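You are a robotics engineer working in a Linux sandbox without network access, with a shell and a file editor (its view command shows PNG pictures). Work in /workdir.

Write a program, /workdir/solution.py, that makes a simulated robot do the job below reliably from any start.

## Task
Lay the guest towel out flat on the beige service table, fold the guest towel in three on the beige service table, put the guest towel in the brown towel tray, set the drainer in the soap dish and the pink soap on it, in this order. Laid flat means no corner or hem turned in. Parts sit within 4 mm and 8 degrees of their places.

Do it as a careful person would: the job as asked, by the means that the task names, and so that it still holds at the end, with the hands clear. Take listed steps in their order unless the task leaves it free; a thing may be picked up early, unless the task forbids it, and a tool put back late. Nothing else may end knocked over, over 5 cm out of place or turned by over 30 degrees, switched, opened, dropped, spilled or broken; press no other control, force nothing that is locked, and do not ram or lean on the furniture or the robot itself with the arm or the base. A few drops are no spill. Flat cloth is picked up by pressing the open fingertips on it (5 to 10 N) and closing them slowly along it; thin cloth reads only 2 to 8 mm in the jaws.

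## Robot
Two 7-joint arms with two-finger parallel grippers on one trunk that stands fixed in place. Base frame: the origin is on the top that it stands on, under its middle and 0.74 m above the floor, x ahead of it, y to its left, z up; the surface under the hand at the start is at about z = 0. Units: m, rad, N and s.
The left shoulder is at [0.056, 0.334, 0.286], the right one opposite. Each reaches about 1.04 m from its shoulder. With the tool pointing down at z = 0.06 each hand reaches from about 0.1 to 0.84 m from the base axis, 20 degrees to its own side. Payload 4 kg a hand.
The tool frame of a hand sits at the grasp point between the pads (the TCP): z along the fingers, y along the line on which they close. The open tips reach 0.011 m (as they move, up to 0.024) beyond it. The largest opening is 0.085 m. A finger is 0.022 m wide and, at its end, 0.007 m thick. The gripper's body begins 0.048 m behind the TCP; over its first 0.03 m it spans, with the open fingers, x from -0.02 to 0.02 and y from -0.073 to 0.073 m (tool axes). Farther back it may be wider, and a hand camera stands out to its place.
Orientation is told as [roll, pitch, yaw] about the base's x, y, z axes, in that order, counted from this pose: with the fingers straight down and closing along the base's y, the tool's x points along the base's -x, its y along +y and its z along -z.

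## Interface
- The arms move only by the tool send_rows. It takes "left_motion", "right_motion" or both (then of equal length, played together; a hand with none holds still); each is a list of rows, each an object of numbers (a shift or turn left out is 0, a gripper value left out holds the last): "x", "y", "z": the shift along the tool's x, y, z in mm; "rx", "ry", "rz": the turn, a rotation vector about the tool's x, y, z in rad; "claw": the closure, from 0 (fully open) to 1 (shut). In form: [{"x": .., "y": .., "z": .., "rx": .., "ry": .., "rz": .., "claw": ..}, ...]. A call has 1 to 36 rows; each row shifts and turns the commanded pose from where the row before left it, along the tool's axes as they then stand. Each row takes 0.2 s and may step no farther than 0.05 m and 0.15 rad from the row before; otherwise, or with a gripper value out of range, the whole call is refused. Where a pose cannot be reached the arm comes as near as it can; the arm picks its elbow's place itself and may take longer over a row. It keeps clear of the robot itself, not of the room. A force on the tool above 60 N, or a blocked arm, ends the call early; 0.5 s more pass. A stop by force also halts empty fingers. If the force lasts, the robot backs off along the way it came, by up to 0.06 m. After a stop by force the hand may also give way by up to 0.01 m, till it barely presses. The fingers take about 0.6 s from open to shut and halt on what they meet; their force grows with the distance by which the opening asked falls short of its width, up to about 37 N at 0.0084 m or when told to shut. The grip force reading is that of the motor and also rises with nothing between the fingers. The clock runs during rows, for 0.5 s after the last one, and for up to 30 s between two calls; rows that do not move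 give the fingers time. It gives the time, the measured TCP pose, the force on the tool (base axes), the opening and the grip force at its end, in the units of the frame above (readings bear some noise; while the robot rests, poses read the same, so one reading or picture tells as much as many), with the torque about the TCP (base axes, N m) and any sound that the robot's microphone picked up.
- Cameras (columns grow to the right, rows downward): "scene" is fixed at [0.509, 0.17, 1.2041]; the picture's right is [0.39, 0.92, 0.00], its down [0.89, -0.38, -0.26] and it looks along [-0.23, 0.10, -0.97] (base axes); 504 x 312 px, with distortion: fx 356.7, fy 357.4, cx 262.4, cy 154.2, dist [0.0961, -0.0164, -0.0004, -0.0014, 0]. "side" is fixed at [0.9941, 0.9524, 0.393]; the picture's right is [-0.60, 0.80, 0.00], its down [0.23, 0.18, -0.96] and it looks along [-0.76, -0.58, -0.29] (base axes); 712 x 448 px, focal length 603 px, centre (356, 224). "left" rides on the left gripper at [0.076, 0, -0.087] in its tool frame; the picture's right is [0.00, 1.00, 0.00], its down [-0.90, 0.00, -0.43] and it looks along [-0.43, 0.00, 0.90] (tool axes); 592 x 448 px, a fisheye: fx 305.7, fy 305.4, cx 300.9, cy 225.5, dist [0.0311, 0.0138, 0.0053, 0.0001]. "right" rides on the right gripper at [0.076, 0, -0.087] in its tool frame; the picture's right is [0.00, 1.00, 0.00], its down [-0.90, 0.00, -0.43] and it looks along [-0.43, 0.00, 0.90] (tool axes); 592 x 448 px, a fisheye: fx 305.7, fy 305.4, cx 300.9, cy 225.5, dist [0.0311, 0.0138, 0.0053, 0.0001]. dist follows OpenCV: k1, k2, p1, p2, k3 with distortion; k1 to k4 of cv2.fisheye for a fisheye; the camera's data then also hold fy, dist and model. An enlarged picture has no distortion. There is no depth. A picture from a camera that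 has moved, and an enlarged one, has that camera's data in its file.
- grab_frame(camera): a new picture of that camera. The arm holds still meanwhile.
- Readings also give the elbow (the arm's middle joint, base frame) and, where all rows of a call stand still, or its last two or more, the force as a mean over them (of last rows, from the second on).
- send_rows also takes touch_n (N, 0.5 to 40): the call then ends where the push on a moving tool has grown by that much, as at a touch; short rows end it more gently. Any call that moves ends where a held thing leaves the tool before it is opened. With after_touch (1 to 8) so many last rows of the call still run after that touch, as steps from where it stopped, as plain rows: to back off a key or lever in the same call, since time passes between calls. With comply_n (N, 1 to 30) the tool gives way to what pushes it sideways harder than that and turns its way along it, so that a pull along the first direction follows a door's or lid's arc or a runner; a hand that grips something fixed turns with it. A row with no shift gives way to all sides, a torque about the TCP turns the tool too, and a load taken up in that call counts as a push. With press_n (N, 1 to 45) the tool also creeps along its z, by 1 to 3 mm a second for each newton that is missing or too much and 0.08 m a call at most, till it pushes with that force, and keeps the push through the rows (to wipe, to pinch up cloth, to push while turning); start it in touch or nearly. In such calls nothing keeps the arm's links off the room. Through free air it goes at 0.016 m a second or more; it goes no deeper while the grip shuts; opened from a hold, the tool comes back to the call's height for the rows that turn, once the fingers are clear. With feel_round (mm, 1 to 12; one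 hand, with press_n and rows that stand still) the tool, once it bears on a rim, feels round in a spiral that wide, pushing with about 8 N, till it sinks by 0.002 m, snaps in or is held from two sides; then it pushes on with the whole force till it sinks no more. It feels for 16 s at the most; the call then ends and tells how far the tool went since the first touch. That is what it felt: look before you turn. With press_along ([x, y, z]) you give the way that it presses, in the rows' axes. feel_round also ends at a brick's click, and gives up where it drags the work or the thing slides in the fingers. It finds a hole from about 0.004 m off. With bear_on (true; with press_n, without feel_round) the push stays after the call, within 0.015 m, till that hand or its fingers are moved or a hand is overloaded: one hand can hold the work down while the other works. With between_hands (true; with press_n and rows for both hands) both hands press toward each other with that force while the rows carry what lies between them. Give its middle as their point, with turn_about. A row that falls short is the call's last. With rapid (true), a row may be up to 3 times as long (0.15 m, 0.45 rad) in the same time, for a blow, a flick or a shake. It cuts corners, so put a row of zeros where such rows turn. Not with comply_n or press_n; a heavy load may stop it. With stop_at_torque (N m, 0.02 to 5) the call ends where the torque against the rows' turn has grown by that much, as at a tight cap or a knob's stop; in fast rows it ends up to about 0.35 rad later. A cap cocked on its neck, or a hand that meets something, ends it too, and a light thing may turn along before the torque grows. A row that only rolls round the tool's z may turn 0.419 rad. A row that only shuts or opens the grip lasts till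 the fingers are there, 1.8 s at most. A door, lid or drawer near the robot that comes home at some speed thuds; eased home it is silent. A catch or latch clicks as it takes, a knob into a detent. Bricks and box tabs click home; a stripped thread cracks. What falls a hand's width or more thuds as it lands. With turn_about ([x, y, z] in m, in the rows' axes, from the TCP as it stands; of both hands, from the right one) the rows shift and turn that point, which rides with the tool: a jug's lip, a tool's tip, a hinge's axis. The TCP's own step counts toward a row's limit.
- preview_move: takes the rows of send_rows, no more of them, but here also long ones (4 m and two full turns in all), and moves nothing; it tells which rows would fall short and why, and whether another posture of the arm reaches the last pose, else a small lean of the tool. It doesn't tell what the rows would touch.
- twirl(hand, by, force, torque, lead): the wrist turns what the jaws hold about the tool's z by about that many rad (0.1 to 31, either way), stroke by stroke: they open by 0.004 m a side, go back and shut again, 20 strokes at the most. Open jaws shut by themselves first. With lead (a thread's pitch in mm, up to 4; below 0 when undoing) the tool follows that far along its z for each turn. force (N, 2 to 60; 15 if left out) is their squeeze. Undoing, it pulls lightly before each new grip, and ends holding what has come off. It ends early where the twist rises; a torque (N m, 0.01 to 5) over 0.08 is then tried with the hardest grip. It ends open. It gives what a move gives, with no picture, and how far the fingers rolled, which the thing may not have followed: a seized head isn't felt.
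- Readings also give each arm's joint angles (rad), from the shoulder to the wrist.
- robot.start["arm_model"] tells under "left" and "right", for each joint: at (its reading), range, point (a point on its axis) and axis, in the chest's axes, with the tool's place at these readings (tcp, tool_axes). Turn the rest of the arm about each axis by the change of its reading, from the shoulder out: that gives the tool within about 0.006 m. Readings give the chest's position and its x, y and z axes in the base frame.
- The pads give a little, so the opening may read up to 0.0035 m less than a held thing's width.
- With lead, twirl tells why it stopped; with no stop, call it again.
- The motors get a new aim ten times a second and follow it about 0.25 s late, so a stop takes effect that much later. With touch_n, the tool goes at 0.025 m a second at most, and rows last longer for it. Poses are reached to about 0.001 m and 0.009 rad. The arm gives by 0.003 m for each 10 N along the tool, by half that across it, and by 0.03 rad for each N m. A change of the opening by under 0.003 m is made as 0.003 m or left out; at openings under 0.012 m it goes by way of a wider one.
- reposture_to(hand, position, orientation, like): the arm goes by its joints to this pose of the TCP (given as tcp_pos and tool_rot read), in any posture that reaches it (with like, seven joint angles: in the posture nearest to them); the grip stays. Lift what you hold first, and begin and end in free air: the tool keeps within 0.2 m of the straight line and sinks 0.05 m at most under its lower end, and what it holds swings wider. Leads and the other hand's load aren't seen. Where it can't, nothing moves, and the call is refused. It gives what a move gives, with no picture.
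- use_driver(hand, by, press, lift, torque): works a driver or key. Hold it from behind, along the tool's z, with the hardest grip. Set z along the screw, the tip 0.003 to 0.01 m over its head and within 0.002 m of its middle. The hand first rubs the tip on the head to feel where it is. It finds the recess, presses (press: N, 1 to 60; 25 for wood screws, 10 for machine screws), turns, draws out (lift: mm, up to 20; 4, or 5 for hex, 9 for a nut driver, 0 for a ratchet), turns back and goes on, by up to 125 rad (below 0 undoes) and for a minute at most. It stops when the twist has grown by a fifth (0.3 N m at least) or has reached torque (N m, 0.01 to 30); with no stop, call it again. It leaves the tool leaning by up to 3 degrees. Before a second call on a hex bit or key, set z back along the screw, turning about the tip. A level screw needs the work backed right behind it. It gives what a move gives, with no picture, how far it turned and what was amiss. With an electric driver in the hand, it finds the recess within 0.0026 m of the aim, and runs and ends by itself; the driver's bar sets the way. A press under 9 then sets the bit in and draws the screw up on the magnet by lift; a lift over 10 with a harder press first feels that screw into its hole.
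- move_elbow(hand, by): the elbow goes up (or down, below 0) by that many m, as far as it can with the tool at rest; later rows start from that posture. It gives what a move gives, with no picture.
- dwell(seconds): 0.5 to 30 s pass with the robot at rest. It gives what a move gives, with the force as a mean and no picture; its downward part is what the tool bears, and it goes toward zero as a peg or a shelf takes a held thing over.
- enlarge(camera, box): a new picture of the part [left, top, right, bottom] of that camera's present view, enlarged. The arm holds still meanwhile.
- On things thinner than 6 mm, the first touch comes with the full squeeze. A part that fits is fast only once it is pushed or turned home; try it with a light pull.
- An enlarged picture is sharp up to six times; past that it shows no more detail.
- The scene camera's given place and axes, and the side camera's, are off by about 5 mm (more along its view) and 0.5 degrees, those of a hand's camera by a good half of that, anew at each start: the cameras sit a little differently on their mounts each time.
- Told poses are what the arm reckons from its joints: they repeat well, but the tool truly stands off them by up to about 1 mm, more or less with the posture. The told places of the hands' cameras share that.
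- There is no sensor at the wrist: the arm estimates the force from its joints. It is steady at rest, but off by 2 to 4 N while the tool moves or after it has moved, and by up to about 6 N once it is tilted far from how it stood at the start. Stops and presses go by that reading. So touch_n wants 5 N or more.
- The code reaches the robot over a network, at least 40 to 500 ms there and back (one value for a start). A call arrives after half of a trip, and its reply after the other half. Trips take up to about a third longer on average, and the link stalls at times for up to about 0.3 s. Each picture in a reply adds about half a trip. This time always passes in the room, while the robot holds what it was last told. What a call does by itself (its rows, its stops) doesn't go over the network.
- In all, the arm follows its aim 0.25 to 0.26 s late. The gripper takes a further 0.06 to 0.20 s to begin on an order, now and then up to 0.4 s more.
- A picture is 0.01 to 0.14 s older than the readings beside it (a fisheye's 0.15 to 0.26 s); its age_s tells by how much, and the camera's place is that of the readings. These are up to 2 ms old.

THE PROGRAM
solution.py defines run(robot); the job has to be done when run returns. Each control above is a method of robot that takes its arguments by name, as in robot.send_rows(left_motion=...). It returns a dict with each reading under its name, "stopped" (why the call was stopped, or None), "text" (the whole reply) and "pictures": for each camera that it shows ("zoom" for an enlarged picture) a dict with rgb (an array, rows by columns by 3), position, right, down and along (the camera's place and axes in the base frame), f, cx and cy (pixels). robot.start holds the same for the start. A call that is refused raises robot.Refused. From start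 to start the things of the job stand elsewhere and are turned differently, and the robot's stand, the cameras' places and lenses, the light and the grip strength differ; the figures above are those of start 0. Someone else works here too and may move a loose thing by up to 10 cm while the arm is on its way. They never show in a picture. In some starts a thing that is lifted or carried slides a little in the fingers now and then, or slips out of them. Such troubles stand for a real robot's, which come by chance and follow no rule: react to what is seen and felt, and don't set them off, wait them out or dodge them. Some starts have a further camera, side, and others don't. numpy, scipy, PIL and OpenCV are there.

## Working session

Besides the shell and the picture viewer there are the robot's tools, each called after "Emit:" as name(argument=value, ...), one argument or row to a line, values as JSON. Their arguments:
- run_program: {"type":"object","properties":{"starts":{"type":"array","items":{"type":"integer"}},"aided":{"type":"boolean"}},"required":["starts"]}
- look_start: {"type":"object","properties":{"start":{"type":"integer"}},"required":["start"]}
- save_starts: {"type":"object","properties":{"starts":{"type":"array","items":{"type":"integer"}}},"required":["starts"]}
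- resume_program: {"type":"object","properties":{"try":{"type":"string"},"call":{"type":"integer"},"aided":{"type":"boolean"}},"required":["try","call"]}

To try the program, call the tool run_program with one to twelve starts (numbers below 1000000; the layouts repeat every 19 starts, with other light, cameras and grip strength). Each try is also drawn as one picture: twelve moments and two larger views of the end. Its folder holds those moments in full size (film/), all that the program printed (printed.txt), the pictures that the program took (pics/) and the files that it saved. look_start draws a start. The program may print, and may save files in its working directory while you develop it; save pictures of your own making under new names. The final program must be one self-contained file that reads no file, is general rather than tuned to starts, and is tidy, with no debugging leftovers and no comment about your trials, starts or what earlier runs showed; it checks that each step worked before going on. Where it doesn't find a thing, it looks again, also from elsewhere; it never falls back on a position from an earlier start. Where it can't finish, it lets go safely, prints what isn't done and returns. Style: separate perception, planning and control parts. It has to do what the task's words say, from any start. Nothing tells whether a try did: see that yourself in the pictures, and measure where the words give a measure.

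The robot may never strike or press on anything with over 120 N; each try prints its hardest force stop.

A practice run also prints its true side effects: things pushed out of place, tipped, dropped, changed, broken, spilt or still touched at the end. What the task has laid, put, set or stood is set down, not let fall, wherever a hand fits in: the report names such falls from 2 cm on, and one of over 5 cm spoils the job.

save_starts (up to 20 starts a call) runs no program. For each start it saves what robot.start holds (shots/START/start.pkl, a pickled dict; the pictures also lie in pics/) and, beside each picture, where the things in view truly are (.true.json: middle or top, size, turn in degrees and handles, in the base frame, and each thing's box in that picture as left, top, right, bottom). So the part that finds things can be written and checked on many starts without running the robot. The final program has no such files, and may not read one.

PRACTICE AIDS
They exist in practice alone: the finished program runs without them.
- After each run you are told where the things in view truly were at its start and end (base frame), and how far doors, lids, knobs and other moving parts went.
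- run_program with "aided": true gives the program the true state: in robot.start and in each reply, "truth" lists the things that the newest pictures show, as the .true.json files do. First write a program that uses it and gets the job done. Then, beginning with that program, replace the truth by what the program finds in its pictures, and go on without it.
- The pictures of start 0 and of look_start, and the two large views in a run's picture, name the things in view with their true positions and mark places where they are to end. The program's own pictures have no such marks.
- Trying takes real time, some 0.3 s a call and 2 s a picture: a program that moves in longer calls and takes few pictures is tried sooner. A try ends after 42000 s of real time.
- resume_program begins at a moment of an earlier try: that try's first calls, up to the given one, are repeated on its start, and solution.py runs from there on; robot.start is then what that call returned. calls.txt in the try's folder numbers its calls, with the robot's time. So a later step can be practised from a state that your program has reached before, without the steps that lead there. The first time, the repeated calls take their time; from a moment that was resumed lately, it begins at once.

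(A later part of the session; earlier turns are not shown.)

Emit:
run_program(
  starts=[60,61,62,63,64,66,68,69,71,75,76,84],
  aided=true,
)

```text
start 60: the program ran to its end; ended at 528 s after 232 calls; force stops 0; side effects: none; picture: runs/022_start60/film.png
truly, at the start (base frame, m): guest towel middle [0.264, 0.175, 0.024], its own corners [[0.352, 0.087, 0.007], [0.383, 0.188, 0.007], [0.196, 0.279, 0.024], [0.125, 0.176, 0.048]], 27% lying open; beige service table top [0.33, -0.15, 0.0], turned 90.0 degrees; towel tray top [0.495, -0.434, 0.004], turned 105.0 degrees; soap drainer middle [0.58, 0.214, 0.014], turned 180.0 degrees; guest soap middle [0.58, 0.294, 0.015], turned 180.0 degrees; soap tray middle [0.58, 0.2, 0.006], turned 90.0 degrees; laundry tub middle [0.264, 0.177, 0.033], turned 64.0 degrees; soap dish middle [0.58, 0.12, 0.012], turned 180.0 degrees
truly, at the end (base frame, m): guest towel middle [0.495, -0.438, 0.014], its own corners [[0.345, -0.424, 0.02], [0.606, -0.349, 0.018], [0.643, -0.467, 0.027], [0.383, -0.545, 0.029]], 36% lying open; beige service table top [0.33, -0.15, 0.0], turned 90.0 degrees; towel tray top [0.495, -0.434, 0.004], turned 105.0 degrees; soap drainer middle [0.579, 0.12, 0.019], turned -180.0 degrees; guest soap middle [0.577, 0.121, 0.04], turned 180.0 degrees; brown towel tray middle [0.495, -0.434, 0.011], turned 105.0 degrees; laundry tub middle [0.26, 0.18, 0.033], turned 64.0 degrees; soap tray middle [0.58, 0.2, 0.006], turned 90.0 degrees
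The job is done.

start 61: the program ran to its end; ended at 391 s after 170 calls; force stops 0; side effects: none; picture: runs/022_start61/film.png
truly, at the start (base frame, m): guest towel middle [0.324, 0.195, 0.024], its own corners [[0.447, 0.19, 0.007], [0.403, 0.285, 0.007], [0.204, 0.227, 0.024], [0.22, 0.103, 0.048]], 27% lying open; beige service table top [0.33, -0.15, 0.0], turned 90.0 degrees; towel tray top [0.477, -0.377, 0.004], turned 107.0 degrees; soap drainer middle [0.58, 0.214, 0.014], turned 180.0 degrees; guest soap middle [0.58, 0.294, 0.015], turned 180.0 degrees; laundry tub middle [0.322, 0.197, 0.033], turned 106.0 degrees; soap tray middle [0.58, 0.2, 0.006], turned 90.0 degrees; soap dish middle [0.58, 0.12, 0.012], turned 180.0 degrees
truly, at the end (base frame, m): guest towel middle [0.463, -0.372, 0.014], its own corners [[0.372, -0.502, 0.019], [0.608, -0.367, 0.027], [0.561, -0.26, 0.016], [0.318, -0.38, 0.013]], 37% lying open; beige service table top [0.33, -0.15, 0.0], turned 90.0 degrees; towel tray top [0.477, -0.377, 0.004], turned 107.0 degrees; soap drainer middle [0.58, 0.119, 0.019], turned 180.0 degrees; guest soap middle [0.579, 0.12, 0.04], turned 180.0 degrees; brown towel tray middle [0.477, -0.377, 0.011], turned 107.0 degrees; laundry tub middle [0.323, 0.197, 0.033], turned 106.0 degrees; soap tray middle [0.58, 0.2, 0.006], turned 90.0 degrees
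The job is done.

start 62: the program ran to its end; ended at 654 s after 287 calls; force stops 0; side effects: none; picture: runs/022_start62/film.png
truly, at the start (base frame, m): guest towel middle [0.466, 0.4, 0.024], its own corners [[0.482, 0.277, 0.007], [0.568, 0.338, 0.007], [0.476, 0.524, 0.024], [0.357, 0.485, 0.048]], 26% lying open; beige service table top [0.269, 0.085, 0.0], turned 45.0 degrees; towel tray top [0.231, -0.206, 0.004], turned 44.0 degrees; soap drainer middle [0.703, 0.166, 0.014], turned 135.0 degrees; guest soap middle [0.759, 0.222, 0.015], turned 135.0 degrees; laundry tub middle [0.467, 0.401, 0.033], turned 26.0 degrees; soap dish middle [0.636, 0.099, 0.012], turned 135.0 degrees; brown towel tray middle [0.231, -0.206, 0.011], turned 44.0 degrees; soap tray middle [0.693, 0.156, 0.006], turned 45.0 degrees
truly, at the end (base frame, m): guest towel middle [0.234, -0.22, 0.014], its own corners [[0.384, -0.256, 0.026], [0.178, -0.075, 0.022], [0.091, -0.178, 0.016], [0.307, -0.35, 0.015]], 35% lying open; beige service table top [0.269, 0.085, 0.0], turned 45.0 degrees; towel tray top [0.231, -0.206, 0.004], turned 44.0 degrees; soap drainer middle [0.636, 0.099, 0.019], turned 135.0 degrees; guest soap middle [0.638, 0.097, 0.04], turned 135.0 degrees; laundry tub middle [0.465, 0.409, 0.033], turned 26.0 degrees; brown towel tray middle [0.231, -0.206, 0.011], turned 44.0 degrees
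Trying again: the soap is not where it was seen
The job is done.

start 63: the program ran to its end; ended at 595 s after 279 calls; force stops 0; side effects: none; picture: runs/022_start63/film.png
truly, at the start (base frame, m): guest towel middle [0.315, 0.206, 0.024], its own corners [[0.411, 0.128, 0.007], [0.432, 0.231, 0.007], [0.237, 0.303, 0.024], [0.177, 0.194, 0.048]], 27% lying open; beige service table top [0.33, -0.15, 0.0], turned 90.0 degrees; towel tray top [0.462, -0.442, 0.004], turned 111.0 degrees; soap drainer middle [0.58, 0.214, 0.014], turned 180.0 degrees; guest soap middle [0.58, 0.294, 0.015], turned 180.0 degrees; soap dish middle [0.58, 0.12, 0.012], turned 180.0 degrees; soap tray middle [0.58, 0.2, 0.006], turned 90.0 degrees; laundry tub middle [0.315, 0.209, 0.033], turned 70.0 degrees
truly, at the end (base frame, m): guest towel middle [0.457, -0.455, 0.014], its own corners [[0.546, -0.332, 0.014], [0.31, -0.476, 0.014], [0.384, -0.582, 0.025], [0.618, -0.445, 0.026]], 36% lying open; beige service table top [0.33, -0.15, 0.0], turned 90.0 degrees; towel tray top [0.462, -0.442, 0.004], turned 111.0 degrees; soap drainer middle [0.58, 0.12, 0.019], turned -180.0 degrees; guest soap middle [0.582, 0.119, 0.04], turned 180.0 degrees; brown towel tray middle [0.462, -0.442, 0.011], turned 111.0 degrees; laundry tub middle [0.307, 0.212, 0.033], turned 70.0 degrees; soap tray middle [0.58, 0.2, 0.006], turned 90.0 degrees
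Trying again: the load slipped out of the fingers
Trying again: a pinch came up empty
Trying again: a pinch came up empty
The job is done.

start 64: the program ran to its end; ended at 402 s after 202 calls; force stops 0; side effects: none; picture: runs/022_start64/film.png
truly, at the start (base frame, m): guest towel middle [0.306, 0.186, 0.024], its own corners [[0.411, 0.119, 0.007], [0.42, 0.224, 0.007], [0.218, 0.273, 0.024], [0.17, 0.158, 0.048]], 27% lying open; beige service table top [0.33, -0.15, 0.0], turned 90.0 degrees; towel tray top [0.466, -0.427, 0.004], turned 104.0 degrees; soap drainer middle [0.58, 0.214, 0.014], turned 180.0 degrees; guest soap middle [0.58, 0.294, 0.015], turned 180.0 degrees; laundry tub middle [0.306, 0.188, 0.033], turned 76.0 degrees; soap tray middle [0.58, 0.2, 0.006], turned 90.0 degrees; soap dish middle [0.58, 0.12, 0.012], turned 180.0 degrees
truly, at the end (base frame, m): guest towel middle [0.462, -0.429, 0.014], its own corners [[0.314, -0.409, 0.007], [0.574, -0.343, 0.021], [0.604, -0.469, 0.032], [0.341, -0.522, 0.024]], 35% lying open; beige service table top [0.33, -0.15, 0.0], turned 90.0 degrees; towel tray top [0.466, -0.427, 0.004], turned 104.0 degrees; soap drainer middle [0.58, 0.119, 0.019], turned -180.0 degrees; guest soap middle [0.58, 0.118, 0.04], turned -180.0 degrees; brown towel tray middle [0.466, -0.427, 0.011], turned 104.0 degrees; laundry tub middle [0.306, 0.188, 0.033], turned 76.0 degrees; soap tray middle [0.58, 0.2, 0.006], turned 90.0 degrees
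Trying again: the load slipped out of the fingers
The job is done.

start 66: the program ran to its end; ended at 584 s after 254 calls; force stops 0; side effects: none; picture: runs/022_start66/film.png
truly, at the start (base frame, m): guest towel middle [0.445, 0.4, 0.024], its own corners [[0.449, 0.276, 0.007], [0.54, 0.328, 0.007], [0.467, 0.522, 0.024], [0.346, 0.496, 0.048]], 27% lying open; beige service table top [0.269, 0.085, 0.0], turned 45.0 degrees; towel tray top [0.193, -0.203, 0.004], turned 46.0 degrees; soap drainer middle [0.703, 0.165, 0.014], turned 135.0 degrees; guest soap middle [0.759, 0.222, 0.015], turned 135.0 degrees; laundry tub middle [0.447, 0.402, 0.033], turned 20.0 degrees; brown towel tray middle [0.193, -0.203, 0.011], turned 46.0 degrees; soap dish middle [0.636, 0.099, 0.012], turned 135.0 degrees
truly, at the end (base frame, m): guest towel middle [0.196, -0.213, 0.013], its own corners [[0.349, -0.253, 0.023], [0.135, -0.078, 0.022], [0.052, -0.169, 0.015], [0.263, -0.344, 0.015]], 36% lying open; beige service table top [0.269, 0.085, 0.0], turned 45.0 degrees; towel tray top [0.193, -0.203, 0.004], turned 46.0 degrees; soap drainer middle [0.637, 0.099, 0.019], turned 134.0 degrees; guest soap middle [0.638, 0.099, 0.04], turned 134.0 degrees; laundry tub middle [0.444, 0.411, 0.033], turned 20.0 degrees; brown towel tray middle [0.193, -0.203, 0.011], turned 46.0 degrees
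Trying again: a pinch came up empty
The job is done.

start 68: the program ran to its end; ended at 359 s after 168 calls; force stops 0; side effects: none; picture: runs/022_start68/film.png
truly, at the start (base frame, m): guest towel middle [0.351, 0.188, 0.024], its own corners [[0.47, 0.155, 0.007], [0.448, 0.258, 0.007], [0.241, 0.246, 0.024], [0.23, 0.122, 0.048]], 26% lying open; beige service table top [0.33, -0.15, 0.0], turned 90.0 degrees; towel tray top [0.482, -0.439, 0.004], turned 78.0 degrees; soap drainer middle [0.58, 0.214, 0.014], turned 180.0 degrees; guest soap middle [0.58, 0.294, 0.015], turned 180.0 degrees; soap dish middle [0.58, 0.12, 0.012], turned 180.0 degrees; laundry tub middle [0.35, 0.19, 0.033], turned 93.0 degrees; soap tray middle [0.58, 0.2, 0.006], turned 90.0 degrees
truly, at the end (base frame, m): guest towel middle [0.474, -0.437, 0.014], its own corners [[0.347, -0.356, 0.013], [0.614, -0.417, 0.017], [0.589, -0.533, 0.021], [0.322, -0.467, 0.025]], 37% lying open; beige service table top [0.33, -0.15, 0.0], turned 90.0 degrees; towel tray top [0.482, -0.439, 0.004], turned 78.0 degrees; soap drainer middle [0.58, 0.119, 0.019], turned -180.0 degrees; guest soap middle [0.581, 0.119, 0.04], turned -179.0 degrees; brown towel tray middle [0.482, -0.439, 0.011], turned 78.0 degrees; laundry tub middle [0.358, 0.19, 0.033], turned 93.0 degrees; soap tray middle [0.58, 0.2, 0.006], turned 90.0 degrees
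The job is done.

start 69: the program ran to its end; ended at 732 s after 328 calls; force stops 0; side effects: none; picture: runs/022_start69/film.png
truly, at the start (base frame, m): guest towel middle [0.3, 0.199, 0.024], its own corners [[0.414, 0.151, 0.007], [0.405, 0.256, 0.007], [0.198, 0.271, 0.024], [0.171, 0.149, 0.048]], 26% lying open; beige service table top [0.33, -0.15, 0.0], turned 90.0 degrees; towel tray top [0.469, -0.41, 0.004], turned 69.0 degrees; soap drainer middle [0.58, 0.214, 0.014], turned 180.0 degrees; guest soap middle [0.58, 0.294, 0.015], turned 180.0 degrees; laundry tub middle [0.299, 0.202, 0.033], turned 86.0 degrees; soap tray middle [0.58, 0.2, 0.006], turned 90.0 degrees; soap dish middle [0.58, 0.12, 0.012], turned 180.0 degrees
truly, at the end (base frame, m): guest towel middle [0.458, -0.421, 0.014], its own corners [[0.589, -0.471, 0.028], [0.341, -0.354, 0.026], [0.363, -0.314, 0.013], [0.596, -0.455, 0.019]], 37% lying open; beige service table top [0.33, -0.15, 0.0], turned 90.0 degrees; towel tray top [0.469, -0.41, 0.004], turned 69.0 degrees; soap drainer middle [0.58, 0.12, 0.019], turned 180.0 degrees; guest soap middle [0.579, 0.12, 0.04], turned 180.0 degrees; brown towel tray middle [0.469, -0.41, 0.011], turned 69.0 degrees; laundry tub middle [0.291, 0.203, 0.033], turned 86.0 degrees; soap tray middle [0.58, 0.2, 0.006], turned 90.0 degrees
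Trying again: found no way to carry the towel to the tray
The job is done.

start 71: the program ran to its end; ended at 383 s after 188 calls; force stops 0; side effects: none; picture: runs/022_start71/film.png
truly, at the start (base frame, m): guest towel middle [0.332, 0.214, 0.024], its own corners [[0.447, 0.168, 0.007], [0.436, 0.273, 0.007], [0.229, 0.283, 0.024], [0.204, 0.161, 0.048]], 26% lying open; beige service table top [0.33, -0.15, 0.0], turned 90.0 degrees; towel tray top [0.498, -0.501, 0.004], turned 100.0 degrees; soap drainer middle [0.58, 0.214, 0.014], turned 180.0 degrees; guest soap middle [0.58, 0.294, 0.015], turned 180.0 degrees; laundry tub middle [0.331, 0.216, 0.033], turned 87.0 degrees; soap tray middle [0.58, 0.2, 0.006], turned 90.0 degrees; soap dish middle [0.58, 0.12, 0.012], turned 180.0 degrees
truly, at the end (base frame, m): guest towel middle [0.483, -0.493, 0.013], its own corners [[0.37, -0.603, 0.02], [0.632, -0.521, 0.021], [0.6, -0.401, 0.015], [0.335, -0.48, 0.013]], 36% lying open; beige service table top [0.33, -0.15, 0.0], turned 90.0 degrees; towel tray top [0.498, -0.501, 0.004], turned 100.0 degrees; soap drainer middle [0.579, 0.118, 0.019], turned -180.0 degrees; guest soap middle [0.578, 0.118, 0.04], turned -180.0 degrees; brown towel tray middle [0.498, -0.501, 0.011], turned 100.0 degrees; laundry tub middle [0.322, 0.216, 0.033], turned 87.0 degrees; soap tray middle [0.58, 0.2, 0.006], turned 90.0 degrees
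The job is done.

start 75: the program ran to its end; ended at 438 s after 215 calls; force stops 0; side effects: none; picture: runs/022_start75/film.png
truly, at the start (base frame, m): guest towel middle [0.255, 0.202, 0.024], its own corners [[0.359, 0.136, 0.007], [0.368, 0.241, 0.007], [0.166, 0.289, 0.024], [0.119, 0.174, 0.048]], 26% lying open; beige service table top [0.33, -0.15, 0.0], turned 90.0 degrees; towel tray top [0.495, -0.499, 0.004], turned 98.0 degrees; soap drainer middle [0.58, 0.214, 0.014], turned 180.0 degrees; guest soap middle [0.58, 0.294, 0.015], turned 180.0 degrees; soap dish middle [0.58, 0.12, 0.012], turned 180.0 degrees; laundry tub middle [0.254, 0.205, 0.033], turned 76.0 degrees; soap tray middle [0.58, 0.2, 0.006], turned 90.0 degrees
truly, at the end (base frame, m): guest towel middle [0.483, -0.497, 0.014], its own corners [[0.364, -0.601, 0.028], [0.631, -0.538, 0.035], [0.607, -0.42, 0.018], [0.34, -0.474, 0.013]], 36% lying open; beige service table top [0.33, -0.15, 0.0], turned 90.0 degrees; towel tray top [0.495, -0.499, 0.004], turned 98.0 degrees; soap drainer middle [0.579, 0.118, 0.019], turned 180.0 degrees; guest soap middle [0.58, 0.118, 0.04], turned 180.0 degrees; brown towel tray middle [0.495, -0.499, 0.011], turned 98.0 degrees; laundry tub middle [0.248, 0.206, 0.033], turned 76.0 degrees; soap tray middle [0.58, 0.2, 0.006], turned 90.0 degrees
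Trying again: a pinch came up empty
Trying again: the drainer did not come to stand in its place
The job is done.

start 76: the program ran to its end; ended at 386 s after 168 calls; force stops 0; side effects: none; picture: runs/022_start76/film.png
truly, at the start (base frame, m): guest towel middle [0.077, 0.527, 0.024], its own corners [[0.2, 0.541, 0.007], [0.141, 0.628, 0.007], [-0.047, 0.54, 0.024], [-0.012, 0.42, 0.048]], 27% lying open; beige service table top [0.18, 0.2, 0.0], turned 90.0 degrees; towel tray top [0.324, -0.174, 0.004], turned 96.0 degrees; soap drainer middle [0.43, 0.564, 0.014], turned 180.0 degrees; guest soap middle [0.43, 0.644, 0.015], turned 180.0 degrees; soap tray middle [0.43, 0.55, 0.006], turned 90.0 degrees; soap dish middle [0.43, 0.47, 0.012], turned 180.0 degrees; brown towel tray middle [0.324, -0.174, 0.011], turned 96.0 degrees
truly, at the end (base frame, m): guest towel middle [0.336, -0.174, 0.014], its own corners [[0.189, -0.109, 0.013], [0.453, -0.085, 0.023], [0.474, -0.211, 0.013], [0.202, -0.243, 0.013]], 36% lying open; beige service table top [0.18, 0.2, 0.0], turned 90.0 degrees; towel tray top [0.324, -0.174, 0.004], turned 96.0 degrees; soap drainer middle [0.43, 0.471, 0.019], turned -180.0 degrees; guest soap middle [0.43, 0.47, 0.04], turned 180.0 degrees; soap dish middle [0.43, 0.47, 0.012], turned -180.0 degrees; soap tray middle [0.43, 0.55, 0.006], turned 90.0 degrees; brown towel tray middle [0.324, -0.174, 0.011], turned 96.0 degrees
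The job is done.

start 84: the program ran to its end; ended at 355 s after 164 calls; force stops 0; side effects: none; picture: runs/022_start84/film.png
truly, at the start (base frame, m): guest towel middle [0.208, 0.14, 0.024], its own corners [[0.294, 0.052, 0.007], [0.327, 0.151, 0.007], [0.142, 0.246, 0.024], [0.069, 0.145, 0.048]], 27% lying open; beige service table top [0.28, -0.2, 0.0], turned 90.0 degrees; towel tray top [0.464, -0.421, 0.004], turned 87.0 degrees; soap drainer middle [0.53, 0.164, 0.014], turned 180.0 degrees; guest soap middle [0.53, 0.244, 0.015], turned 180.0 degrees; soap tray middle [0.53, 0.15, 0.006], turned 90.0 degrees; soap dish middle [0.53, 0.07, 0.012], turned 180.0 degrees; laundry tub middle [0.208, 0.143, 0.033], turned 63.0 degrees
truly, at the end (base frame, m): guest towel middle [0.454, -0.423, 0.017], its own corners [[0.595, -0.355, 0.027], [0.331, -0.351, 0.023], [0.315, -0.462, 0.031], [0.584, -0.49, 0.015]], 34% lying open; beige service table top [0.28, -0.2, 0.0], turned 90.0 degrees; towel tray top [0.464, -0.421, 0.004], turned 87.0 degrees; soap drainer middle [0.529, 0.071, 0.019], turned 180.0 degrees; guest soap middle [0.53, 0.072, 0.04], turned 180.0 degrees; brown towel tray middle [0.464, -0.421, 0.011], turned 87.0 degrees; soap tray middle [0.53, 0.15, 0.006], turned 90.0 degrees
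The job is done.
```

```bash
cd /workdir; ls; ls runs 2>/dev/null | tail -5; wc -l src/*
```

```text
__pycache__
build.sh
dev
pics
runs
shots
solution.py
src
src_old
src_v18
start0
tools
view
022_start69
022_start71
022_start75
022_start76
022_start84
  157 src/00_head.py
   73 src/10_camera.py
  116 src/11_things.py
  174 src/12_towel.py
  190 src/20_kinematics.py
  199 src/22_table.py
  329 src/24_planner.py
  146 src/30_control.py
  418 src/40_job.py
 1802 total
```

```bash
cd /workdir; cat src/40_job.py
```

```text
# ======================================================================================
# The job: looking about
# ======================================================================================

class Lookout:
    """Takes the cameras to where they see well, and keeps the places of the things up to date."""

    def __init__(self, hands, planner):
        self.hands, self.planner, self.things = hands, planner, planner.things
        self.camera_errors = {}

    def view(self, camera):
        return View(self.hands.picture(camera), self.camera_errors.get(camera, np.zeros(2)))

    def _look(self, plan):
        if plan is None:
            raise Setback("found no place to look from")
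        self.hands.move(plan["approach"])
        return self.view(*plan["camera"])

    def look_over(self, box, margin):
        return self._look(self.planner.look(ring(box.corners(margin), 0.04)))

    def find(self, view, name, near, reach, strictness=1.0):
        """The thing's box within reach of a place in this view, or None."""
        if name == "tub":
            heap = Outline.find(view, HEAP_IN_TUB)
            return heap and standing_at(self.things, name, heap.box.centre, heap.box.angle)
        box, match = find_box(view, name, standing_at(self.things, name, near, 0.0), reach)
        return standing_at(self.things, name, box.centre, box.angle) if match > strictness * LEAST_MATCH[name] else None

    def _guesses(self, name):
        """Where a large thing may be: where it was, where the scene camera shows it, or anywhere in reach."""
        if name in self.things:
            yield self.things[name]
        for x, y in itertools.product((0.45, 0.15), (0.55, 0.2, -0.2, -0.55)):
            shown = self.find(self.view("scene"), name, np.array([0.35, 0.0]), 0.65, strictness=0.7)
            if shown is not None:
                yield shown
            yield Box(np.array([x, y]), 0.0, 0.3, 0.3)

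    def locate(self, name):
        """Find a large thing with a hand's camera."""
        for box in self._guesses(name):
            for _ in range(3):
                view = self.look_over(box, 0.04)
                box = self.find(view, name, box.centre, 0.25)
                if box is None:
                    break
                if view.shows(at_height(ring(box.corners(0.01)), box.top)).mean() > 0.9:
                    self.things[name] = box
                    return box
        raise Setback(f"the {name} is not in sight")

    def see_towel(self, region, z):
        """The towel's whole outline, from a look at the region or at wherever it shows."""
        for attempt in range(4):
            outline = Outline.find(self.look_over(region, 0.03 + 0.03 * attempt), z)
            if outline is not None and outline.seen.all():
                return outline
            outline = outline or Outline.find(self.view("scene"), z)
            region = outline.box if outline else region
        raise Setback("the towel is not in sight")

    def _calibrate(self, hand, name):
        """Learn how the hand's camera sits from two opposite looks at a small thing."""
        box, views, boxes = self.things[name], [], []
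        for turn in (math.pi / 2, -math.pi / 2):
            views.append(self._look(self.planner.close_look(hand, box, easy_yaw(hand, box.centre) + turn)))
            boxes.append(self.find(views[-1], name, box.centre, 0.03))
        if all(boxes) and norm(boxes[0].centre - boxes[1].centre) < 0.02:
            self.camera_errors[hand] = camera_error(views, boxes)

    def inspect(self, hand, name):
        """Measure a small thing from close above; where it is gone, look for it from farther off."""
        box = self.things.get(name)
        for attempt in range(6):
            if box is None:
                tray = self.things["soap tray"]
                box = self.find(self.look_over(tray, 0.04 + 0.025 * attempt), name, tray.centre, 0.12 + 0.04 * attempt)
                continue
            guess = self.things[name] = box
            yaw = nearest_turn(box.angle, easy_yaw(hand, box.centre))
            box = self.find(self._look(self.planner.close_look(hand, box, yaw)), name, box.centre, 0.12)
            if box is not None and hand not in self.camera_errors:
                self.things[name] = box
                self._calibrate(hand, name)
            elif box is not None and norm(box.centre - guess.centre) < 0.015 and abs(box.top - guess.top) < 0.003:
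                self.things[name] = box
                return box
        raise Setback(f"the {name} is not in sight")


# ======================================================================================
# The job: the towel
# ======================================================================================

class TowelWork:
    """Each step looks at the towel and does the next thing that it needs."""

    def __init__(self, hands, planner, lookout):
        self.hands, self.lookout, self.things = hands, lookout, planner.things
        self.planner = ClothPlanner(planner)
        self.region = None
        self.last_held, self.areas = np.zeros((0, 2)), []
        self.folds, self.inward, self.stowings = 0, 0.0, 0
        self.leeway, self.overlaps, self.doubted = 1.0, 0, np.full(2, np.inf)

    def step(self):
        """True once the towel lies folded in the tray."""
        towel = self.lookout.see_towel(self.region or self.lookout.locate("tub"),
                                       PARCEL_IN_TRAY if self.stowings else CLOTH_THICKNESS)
        self.region = self.region and towel.box
        if self.folds == 2:
            self.inward = nearest_turn(towel.box.angle + math.pi / 2, self.inward)
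        if self.folds and not self._is_neat(towel):
            print("The fold is untidy; laying the towel out again.")
            self._start_over()
        if self.folds == 2:
            if self.lookout.locate("towel tray").distance(towel.points).max() < 0.005 * (self.stowings - 1):
                return True
            self._stow(towel)
        elif self.folds == 1:
            if not self._fold(towel, self.inward + math.pi):
                self._bring_within_reach(towel)
        else:
            homeward = nearest_turn(towel.box.angle, bearing(-towel.centre))
            if not (self._lies_flat(towel) and (self._fold(towel, homeward) or self._fold(towel, homeward + math.pi))):
                self._spread(towel)
        return False

    def _start_over(self):
        self.folds, self.stowings, self.areas, self.last_held = 0, 0, [], np.zeros((0, 2))
        self.leeway += 0.2

    def _lies_flat(self, towel):
        if not towel.is_flat():
            return False
        clear = min(self.things[name].distance(towel.points).min() for name in STANDING) > -0.003 * self.overlaps
        self.overlaps += not clear
        return clear

    def _is_neat(self, towel):
        """Whether the folded towel is a rectangle of the right size whose hem has not curled back."""
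        box = towel.rectangle(self.inward)
        flaws = [(box.length - TOWEL_LENGTH * (3 - self.folds) / 3) / 0.024, (box.width - TOWEL_WIDTH - 0.012) / 0.024,
                 np.abs(box.distance(towel.points)).max() / 0.022]
        if np.abs(flaws).max() > self.leeway:
            return False
        flap = None if self.stowings else towel.flap_length(self.inward)
        whole_flap = TOWEL_LENGTH - box.length if self.folds == 1 else box.length
        return flap is None or whole_flap - flap < 0.038 * self.leeway

    def _take_hold(self, towel, plan):
        """Look closely at each grip, pinch and lift. Returns the plan to go on with."""
        hands, holders = self.hands, list(plan["touch"])
        hands.move(plan["approach"])
        shifts = {hand: towel.shift_to(self.lookout.view(hand), plan["touch"][hand][0, XY]) for hand in holders}
        if all(shift is not None for shift in shifts.values()):
            plan = shifted_plan(plan, shifts)
        elif norm(towel.centre - self.doubted) > 0.01:
            self.doubted = towel.centre
            raise Setback("the towel is not where it was seen")
        hands.move(plan["descend"])
        if any(hands.lower(hand, altered(plan["touch"][hand][0], z=-0.002)) > 0.037 for hand in holders):
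            raise Setback("a finger landed on something hard")
        hands.pinch(holders)
        hands.tighten(holders)
        hands.move(plan["lift"])
        if not all(map(hands.holds, holders)):
            raise Setback("a pinch came up empty")
        self.region = towel.box
        return plan

    def _set_down(self, plan):
        """Carry the towel to its place and let go. Tells whether every grip held till then."""
        self.hands.move(plan["carry"])
        holders = [hand for hand in plan["carry"] if self.hands.holds(hand)]
        self.last_held = np.array([self.hands.place(hand)[XY] for hand in holders]).reshape(-1, 2)
        self.hands.move({hand: poses[0] for hand, poses in plan["release"].items()})
        self.hands.move({hand: poses[1:] for hand, poses in plan["release"].items()})
        return len(holders) == len(plan["carry"])

    def _drag_out(self, hold, plan):
        """Lay the hanging towel down, and note where it should then be."""
        last_rows = np.mean([poses[-2:, XY] for poses in plan["carry"].values()], 0)
        way = unit(last_rows[1] - last_rows[0])
        self.region = Box(last_rows[1] + way * (GATHERED - hold.hang) / 2, bearing(way),
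                          hold.hang + GATHERED, 2 * hold.footprint[0, 1])
        self._set_down(plan)

    def _holds_for(self, towel):
        """Ways to lift a towel that is not flat yet, the most promising first."""
        yield from bunch_holds(towel, self.things["tub"].centre, self.things["tub"].angle)
        if len(self.areas) >= 4 and max(self.areas[-3:]) < 1.05 * max(self.areas[:-3]):
            self.areas = []
        else:
            yield from pair_holds(towel, self.last_held)[:14]
        yield from tip_holds(towel, self.last_held)
        yield from bunch_holds(towel, towel.centre, towel.box.angle)

    def _pull_taut(self, hold, plan):
        """Part the hands till the towel is taut; the distance tells how it hangs."""
        hands = self.hands
        if all(map(hands.holds, HANDS)):
            hands.feel(plan["pull"], force=7.0)
        holders = [hand for hand in HANDS if hands.holds(hand)]
        if not holders:
            raise Slip("the towel slipped out of the fingers")
        taut = norm(hands.place("left") - hands.place("right")) - 0.006
        if len(holders) == 2:
            spans = np.minimum(taut, (taut, hold.span, SPANS[0]))
            choices = [Hold((), span, hang_for(span), neat=True) for span in spans]
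        else:
            choices = [replace(ONE_HANDED, hang=hang) for hang in (ONE_HANDED.hang, 0.35, 0.25)]
        for hold in choices:
            plan = self.planner.lay_held(holders, hold)
            if plan is not None:
                if len(holders) == 1:
                    hands.move(plan["approach"])
                hands.move(plan["hoist"])
                return hold, plan
        raise Setback("found no way to lay the towel down")

    def _spread(self, towel):
        self.areas.append(towel.area)
        for hold in self._holds_for(towel):
            plan = self.planner.lay(hold, self.planner.spreading_places(hold))
            if plan is not None:
                self.hands.move(self._take_hold(towel, plan)["hoist"])
                if hold.slack or not all(map(self.hands.holds, plan["hoist"])):
                    hold, plan = self._pull_taut(hold, plan)
                self._drag_out(hold, plan)
                return
        raise Setback("found no way to take hold of the towel")

    def _fold(self, towel, inward):
        """Fold over the end from which an angle points into the towel; False if the hands can't."""
        grips, box = edge_grips(*towel.end_corners(inward)), towel.rectangle(inward)
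        reach = box.length + 0.002 if self.folds else 2 * TOWEL_LENGTH / 3 - 0.022
        plan = self.planner.fold(grips, reach, self.folds + 1)
        if plan is None:
            return False
        held = self._set_down(self._take_hold(towel, plan))
        self.folds, self.inward = (self.folds + 1) * held, box.angle
        length = TOWEL_LENGTH * (3 - self.folds) / 3
        self.region = replace(box, centre=box.world(((box.length - length) / 2, 0.0)), length=length + 0.04)
        return True

    def _bring_within_reach(self, towel):
        """Lay the half folded towel down where its other end can be folded."""
        hold = fold_edge_hold(towel, self.inward)
        plan = self.planner.lay(hold, self.planner.folding_places(hold))
        if plan is None:
            self._start_over()
            raise Setback("found no way to make the second fold")
        self.hands.move(self._take_hold(towel, plan)["hoist"])
        self._drag_out(hold, plan)
        self.inward = self.region.angle + math.pi

    def _stow(self, towel):
        for hold in (parcel_hold(towel, self.inward + turn) for turn in (math.pi / 2, -math.pi / 2)):
            plan = self.planner.lay(hold, self.planner.tray_places(), TRAY_FLOOR)
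            if plan is not None:
                plan = self._take_hold(towel, plan)
                self.stowings += 1
                self.hands.move(plan["hoist"])
                self._drag_out(hold, plan)
                return
        self._start_over()
        raise Setback("found no way to carry the towel to the tray")


# ======================================================================================
# The job: the drainer and the soap
# ======================================================================================

class SoapWork:
    """Each step measures the parts and sets the next one in its place."""

    def __init__(self, hands, planner, lookout):
        self.hands, self.planner, self.lookout, self.things = hands, planner, lookout, planner.things
        self.hand = self.drainer_home = None
        self.drainer_is_in = False

    def step(self):
        """True once the drainer is in the dish with the soap square on it."""
        things = self.things
        if self.hand is None:
            tray = self.lookout.locate("soap tray")
            hand = min(HANDS, key=lambda hand: norm(BASES[hand] - tray.centre))
            for name in SMALL:
                self.lookout.inspect(hand, name)
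            self.hand, self.drainer_home = hand, things["drainer"]
        drainer = self.lookout.inspect(self.hand, "drainer")
        self.drainer_is_in &= sits_on(drainer, things["dish"], 0.008, 0.12)
        if self.drainer_is_in:
            if sits_on(self.lookout.inspect(self.hand, "soap"), drainer, 0.0025, 0.07):
                return True
            self._transfer("soap", drainer)
        elif things["dish"].distance(ring(drainer.corners(), 0.01)).min() < 0:
            self._transfer("drainer", self.drainer_home, exactly=False)
        else:
            self._transfer("drainer", self.lookout.inspect(self.hand, "dish"))
            self.drainer_is_in = True
        return False

    def _grip(self, name, plan):
        hands, hand, thing = self.hands, self.hand, self.things[name]
        hands.move(plan["approach"])
        hands.move(plan["over"])
        seen = self.lookout.find(self.lookout.view(hand), name, thing.centre, 0.02)
        if seen is None or not sits_on(seen, thing, 0.009, 0.15):
            raise Setback(f"the {name} is not where it was seen")
        hands.move(plan["descend"])
        hands.feel(plan["touch"])
        if hands.place(hand)[Z] > plan["touch"][hand][0, Z] + 0.004:
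            raise Setback(f"a finger touched something beside the {name}")
        hands.set_gap([hand], 0.0)
        if abs(hands.opening(hand) - plan["grip"][hand][0, GAP]) > 0.008:
            raise Setback(f"the fingers did not get the {name}")

    def _transfer(self, name, place, exactly=True):
        """Set a thing down at a box's place. If it comes to stand too high or too low, take it back."""
        hands, hand = self.hands, self.hand
        goal = standing_at(self.things, name, place.centre, place.angle)
        plan = self.planner.transfer(hand, name, goal)
        if plan is None:
            raise Setback(f"found no way to take the {name}")
        self._grip(name, plan)
        grip, carry, put = (altered(plan[part][hand], gap=0.0) for part in ("grip", "carry", "put"))
        hands.move({hand: carry}, step=0.02)
        height = hands.lower(hand, put[0])
        if exactly and not -0.003 < height < 0.0075:
            hands.move({hand: [carry[1], carry[0], altered(grip[0], rise=CARRY_ROOM)]}, step=0.02)
            raise Setback(f"the {name} did not come to stand in its place")
        hands.set_gap([hand], plan["release"][hand][0, GAP])
        hands.move({hand: plan["release"][hand][1]})
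        self.things[name] = goal


# ======================================================================================
# The job as a whole
# ======================================================================================

class Job:
    def __init__(self, robot):
        self.hands = Hands(robot)
        self.planner = Planner(self.hands, things={})
        self.lookout = Lookout(self.hands, self.planner)
        self.towel = TowelWork(self.hands, self.planner, self.lookout)
        self.soap = SoapWork(self.hands, self.planner, self.lookout)

    def survey(self):
        self.take_rest_posture()
        for name in STANDING:
            self.lookout.locate(name)
        return True

    def take_rest_posture(self):
        for hand in HANDS[::-1]:
            self.hands.reposture(hand, rest_pose(hand), self.planner.rest_joints[hand])

    def let_go(self):
        """Set down what is held, open the hands and bring them to rest, as far as each can be done."""
        hands = self.hands

        def lower():
            holders = [hand for hand in HANDS if hands.holds(hand)]
            high = {h: air_pose(h, p[XY], HOVER, p[YAW], 0.0)
                    for h, p in hands.aim.items() if h in holders and p[Z] > HOVER}
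            if high:
                hands.move(high)
            for hand in holders:
                hands.feel({hand: altered(hands.aim[hand], z=0.008)})

        def open_fingers():
            hands.move({h: altered(p, gap=p[GAP] or np.clip(hands.opening(h) + 0.012, CORNER_GAP, OPEN))
                        for h, p in hands.aim.items()})

        def rise():
            hands.move({h: altered(p, z=max(p[Z], HOVER + 0.03)) for h, p in hands.aim.items()})

        def retreat():
            plan = self.planner.retreat()
            if plan is not None:
                hands.move(plan["approach"])

        for part in (lower, open_fingers, rise, retreat, self.take_rest_posture):
            with contextlib.suppress(Setback):
                part()

    def persist(self, step, tries):
        """Repeat a step till it finds its work done; after any trouble, let go and begin anew."""
        for _ in range(tries):
            try:
                if step():
                    return True
            except Exception as trouble:
                print("Trying again:", trouble)
                self.let_go()
        return False

    def undone(self, towel_done, soap_done):
        tasks = ["lay the towel out flat", "fold it in three", "put it in the tray", "set the drainer in the dish",
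                 "set the soap on the drainer"]
        return tasks[3 + self.soap.drainer_is_in + soap_done if towel_done else self.towel.folds:]


def run(robot):
    job = Job(robot)
    towel_done = job.persist(job.survey, 3) and job.persist(job.towel.step, 60)
    soap_done = towel_done and job.persist(job.soap.step, 20)
    job.let_go()
    undone = job.undone(towel_done, soap_done)
    print("Not done: " + "; ".join(undone) if undone else "The job is done.")
```

```bash
cd /workdir; ls runs/022_start69; cat runs/022_start69/printed.txt; cat runs/022_start69/log.txt | cut -c1-220 | grep -E "NEAT|FLAT|LETGO|STATE|lifted|Trying|untidy" | head -120
```

```text
calls.txt
data.pkl
film
film.png
log.txt
pics
printed.txt
solution.py
top_00.jpg
top_01.jpg
top_02.jpg
top_03.jpg
top_04.jpg
top_05.jpg
top_06.jpg
top_07.jpg
top_08.jpg
top_09.jpg
top_10.jpg
top_11.jpg
top_12.jpg
top_13.jpg
top_14.jpg
top_15.jpg
top_16.jpg
Trying again: found no way to carry the towel to the tray
The job is done.
     lifted [(0.014, 20.1)]
     lifted [(0.0039, 23.1), (0.0087, 19.6)]
     lifted [(0.008, 18.5), (0.0053, 14.5)]
     lifted [(0.0044, 22.3), (0.0129, 22.5)]
     lifted [(0.0044, 23.3), (0.0076, 16.7)]
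     lifted [(0.0048, 15.2), (0.0044, 22.7)]
[113] t=274.6 wall=2481 folds 0 area 0.1210 box 0.451x0.286 open 1.0 top 0.007 sides [0.274 0.45  0.275 0.447] cz [0.003 0.003 0.003 0.003] FLAT {'tub': 0.021, 'towel tray': 0.005, 'soap tray': 0.059}
     lifted [(0.0048, 22.5), (0.0048, 22.9)]
     NEAT True folds 1 L 0.315 W 0.290 dev 0.020 flap 0.12800000000000009 leeway 1.0 tray 0.372
     lifted [(0.006, 4.4), (0.0053, 15.5)]
     NEAT True folds 2 L 0.158 W 0.290 dev 0.010 flap None leeway 1.0 tray 0.316
LETGO [149] <run_path>.Setback: found no way to carry the towel to the tray {'left': 0.0851, 'right': 0.0849}
  STATE {'drainer': (array([ 0., 94.]), 0.0, 0.024), 'soap': (array([ 0., 80.]), 0.0, 0.026)} wall 3226 cpu 25
     lifted [(0.008, 16.0), (0.0071, 20.0)]
     lifted [(0.0071, 11.6), (0.0071, 15.4)]
     lifted [(0.006, 8.2), (0.0124, 22.3)]
     lifted [(0.0044, 23.2), (0.0044, 22.7)]
[225] t=551.0 wall=4858 folds 0 area 0.1199 box 0.449x0.285 open 1.0 top 0.013 sides [0.274 0.446 0.275 0.437] cz [0.003 0.003 0.003 0.003] FLAT {'tub': 0.022, 'towel tray': 0.007, 'soap tray': 0.067}
     lifted [(0.0048, 15.3), (0.0044, 22.4)]
     NEAT True folds 1 L 0.301 W 0.282 dev 0.010 flap 0.1290000000000001 leeway 1.2 tray 0.376
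     lifted [(0.0044, 22.9), (0.0053, 13.7)]
     NEAT True folds 2 L 0.156 W 0.288 dev 0.008 flap None leeway 1.2 tray 0.306
     lifted [(0.0115, 20.1)]
     NEAT True folds 2 L 0.151 W 0.277 dev 0.010 flap 0.04400000000000001 leeway 1.2 tray -0.013
LETGO [323] NoneType: None {'left': 0.0851, 'right': 0.0849}
  STATE {'drainer': (array([0., 0.]), 0.0, 0.029), 'soap': (array([-1.,  0.]), 0.0, 0.051)} wall 6190 cpu 39
```

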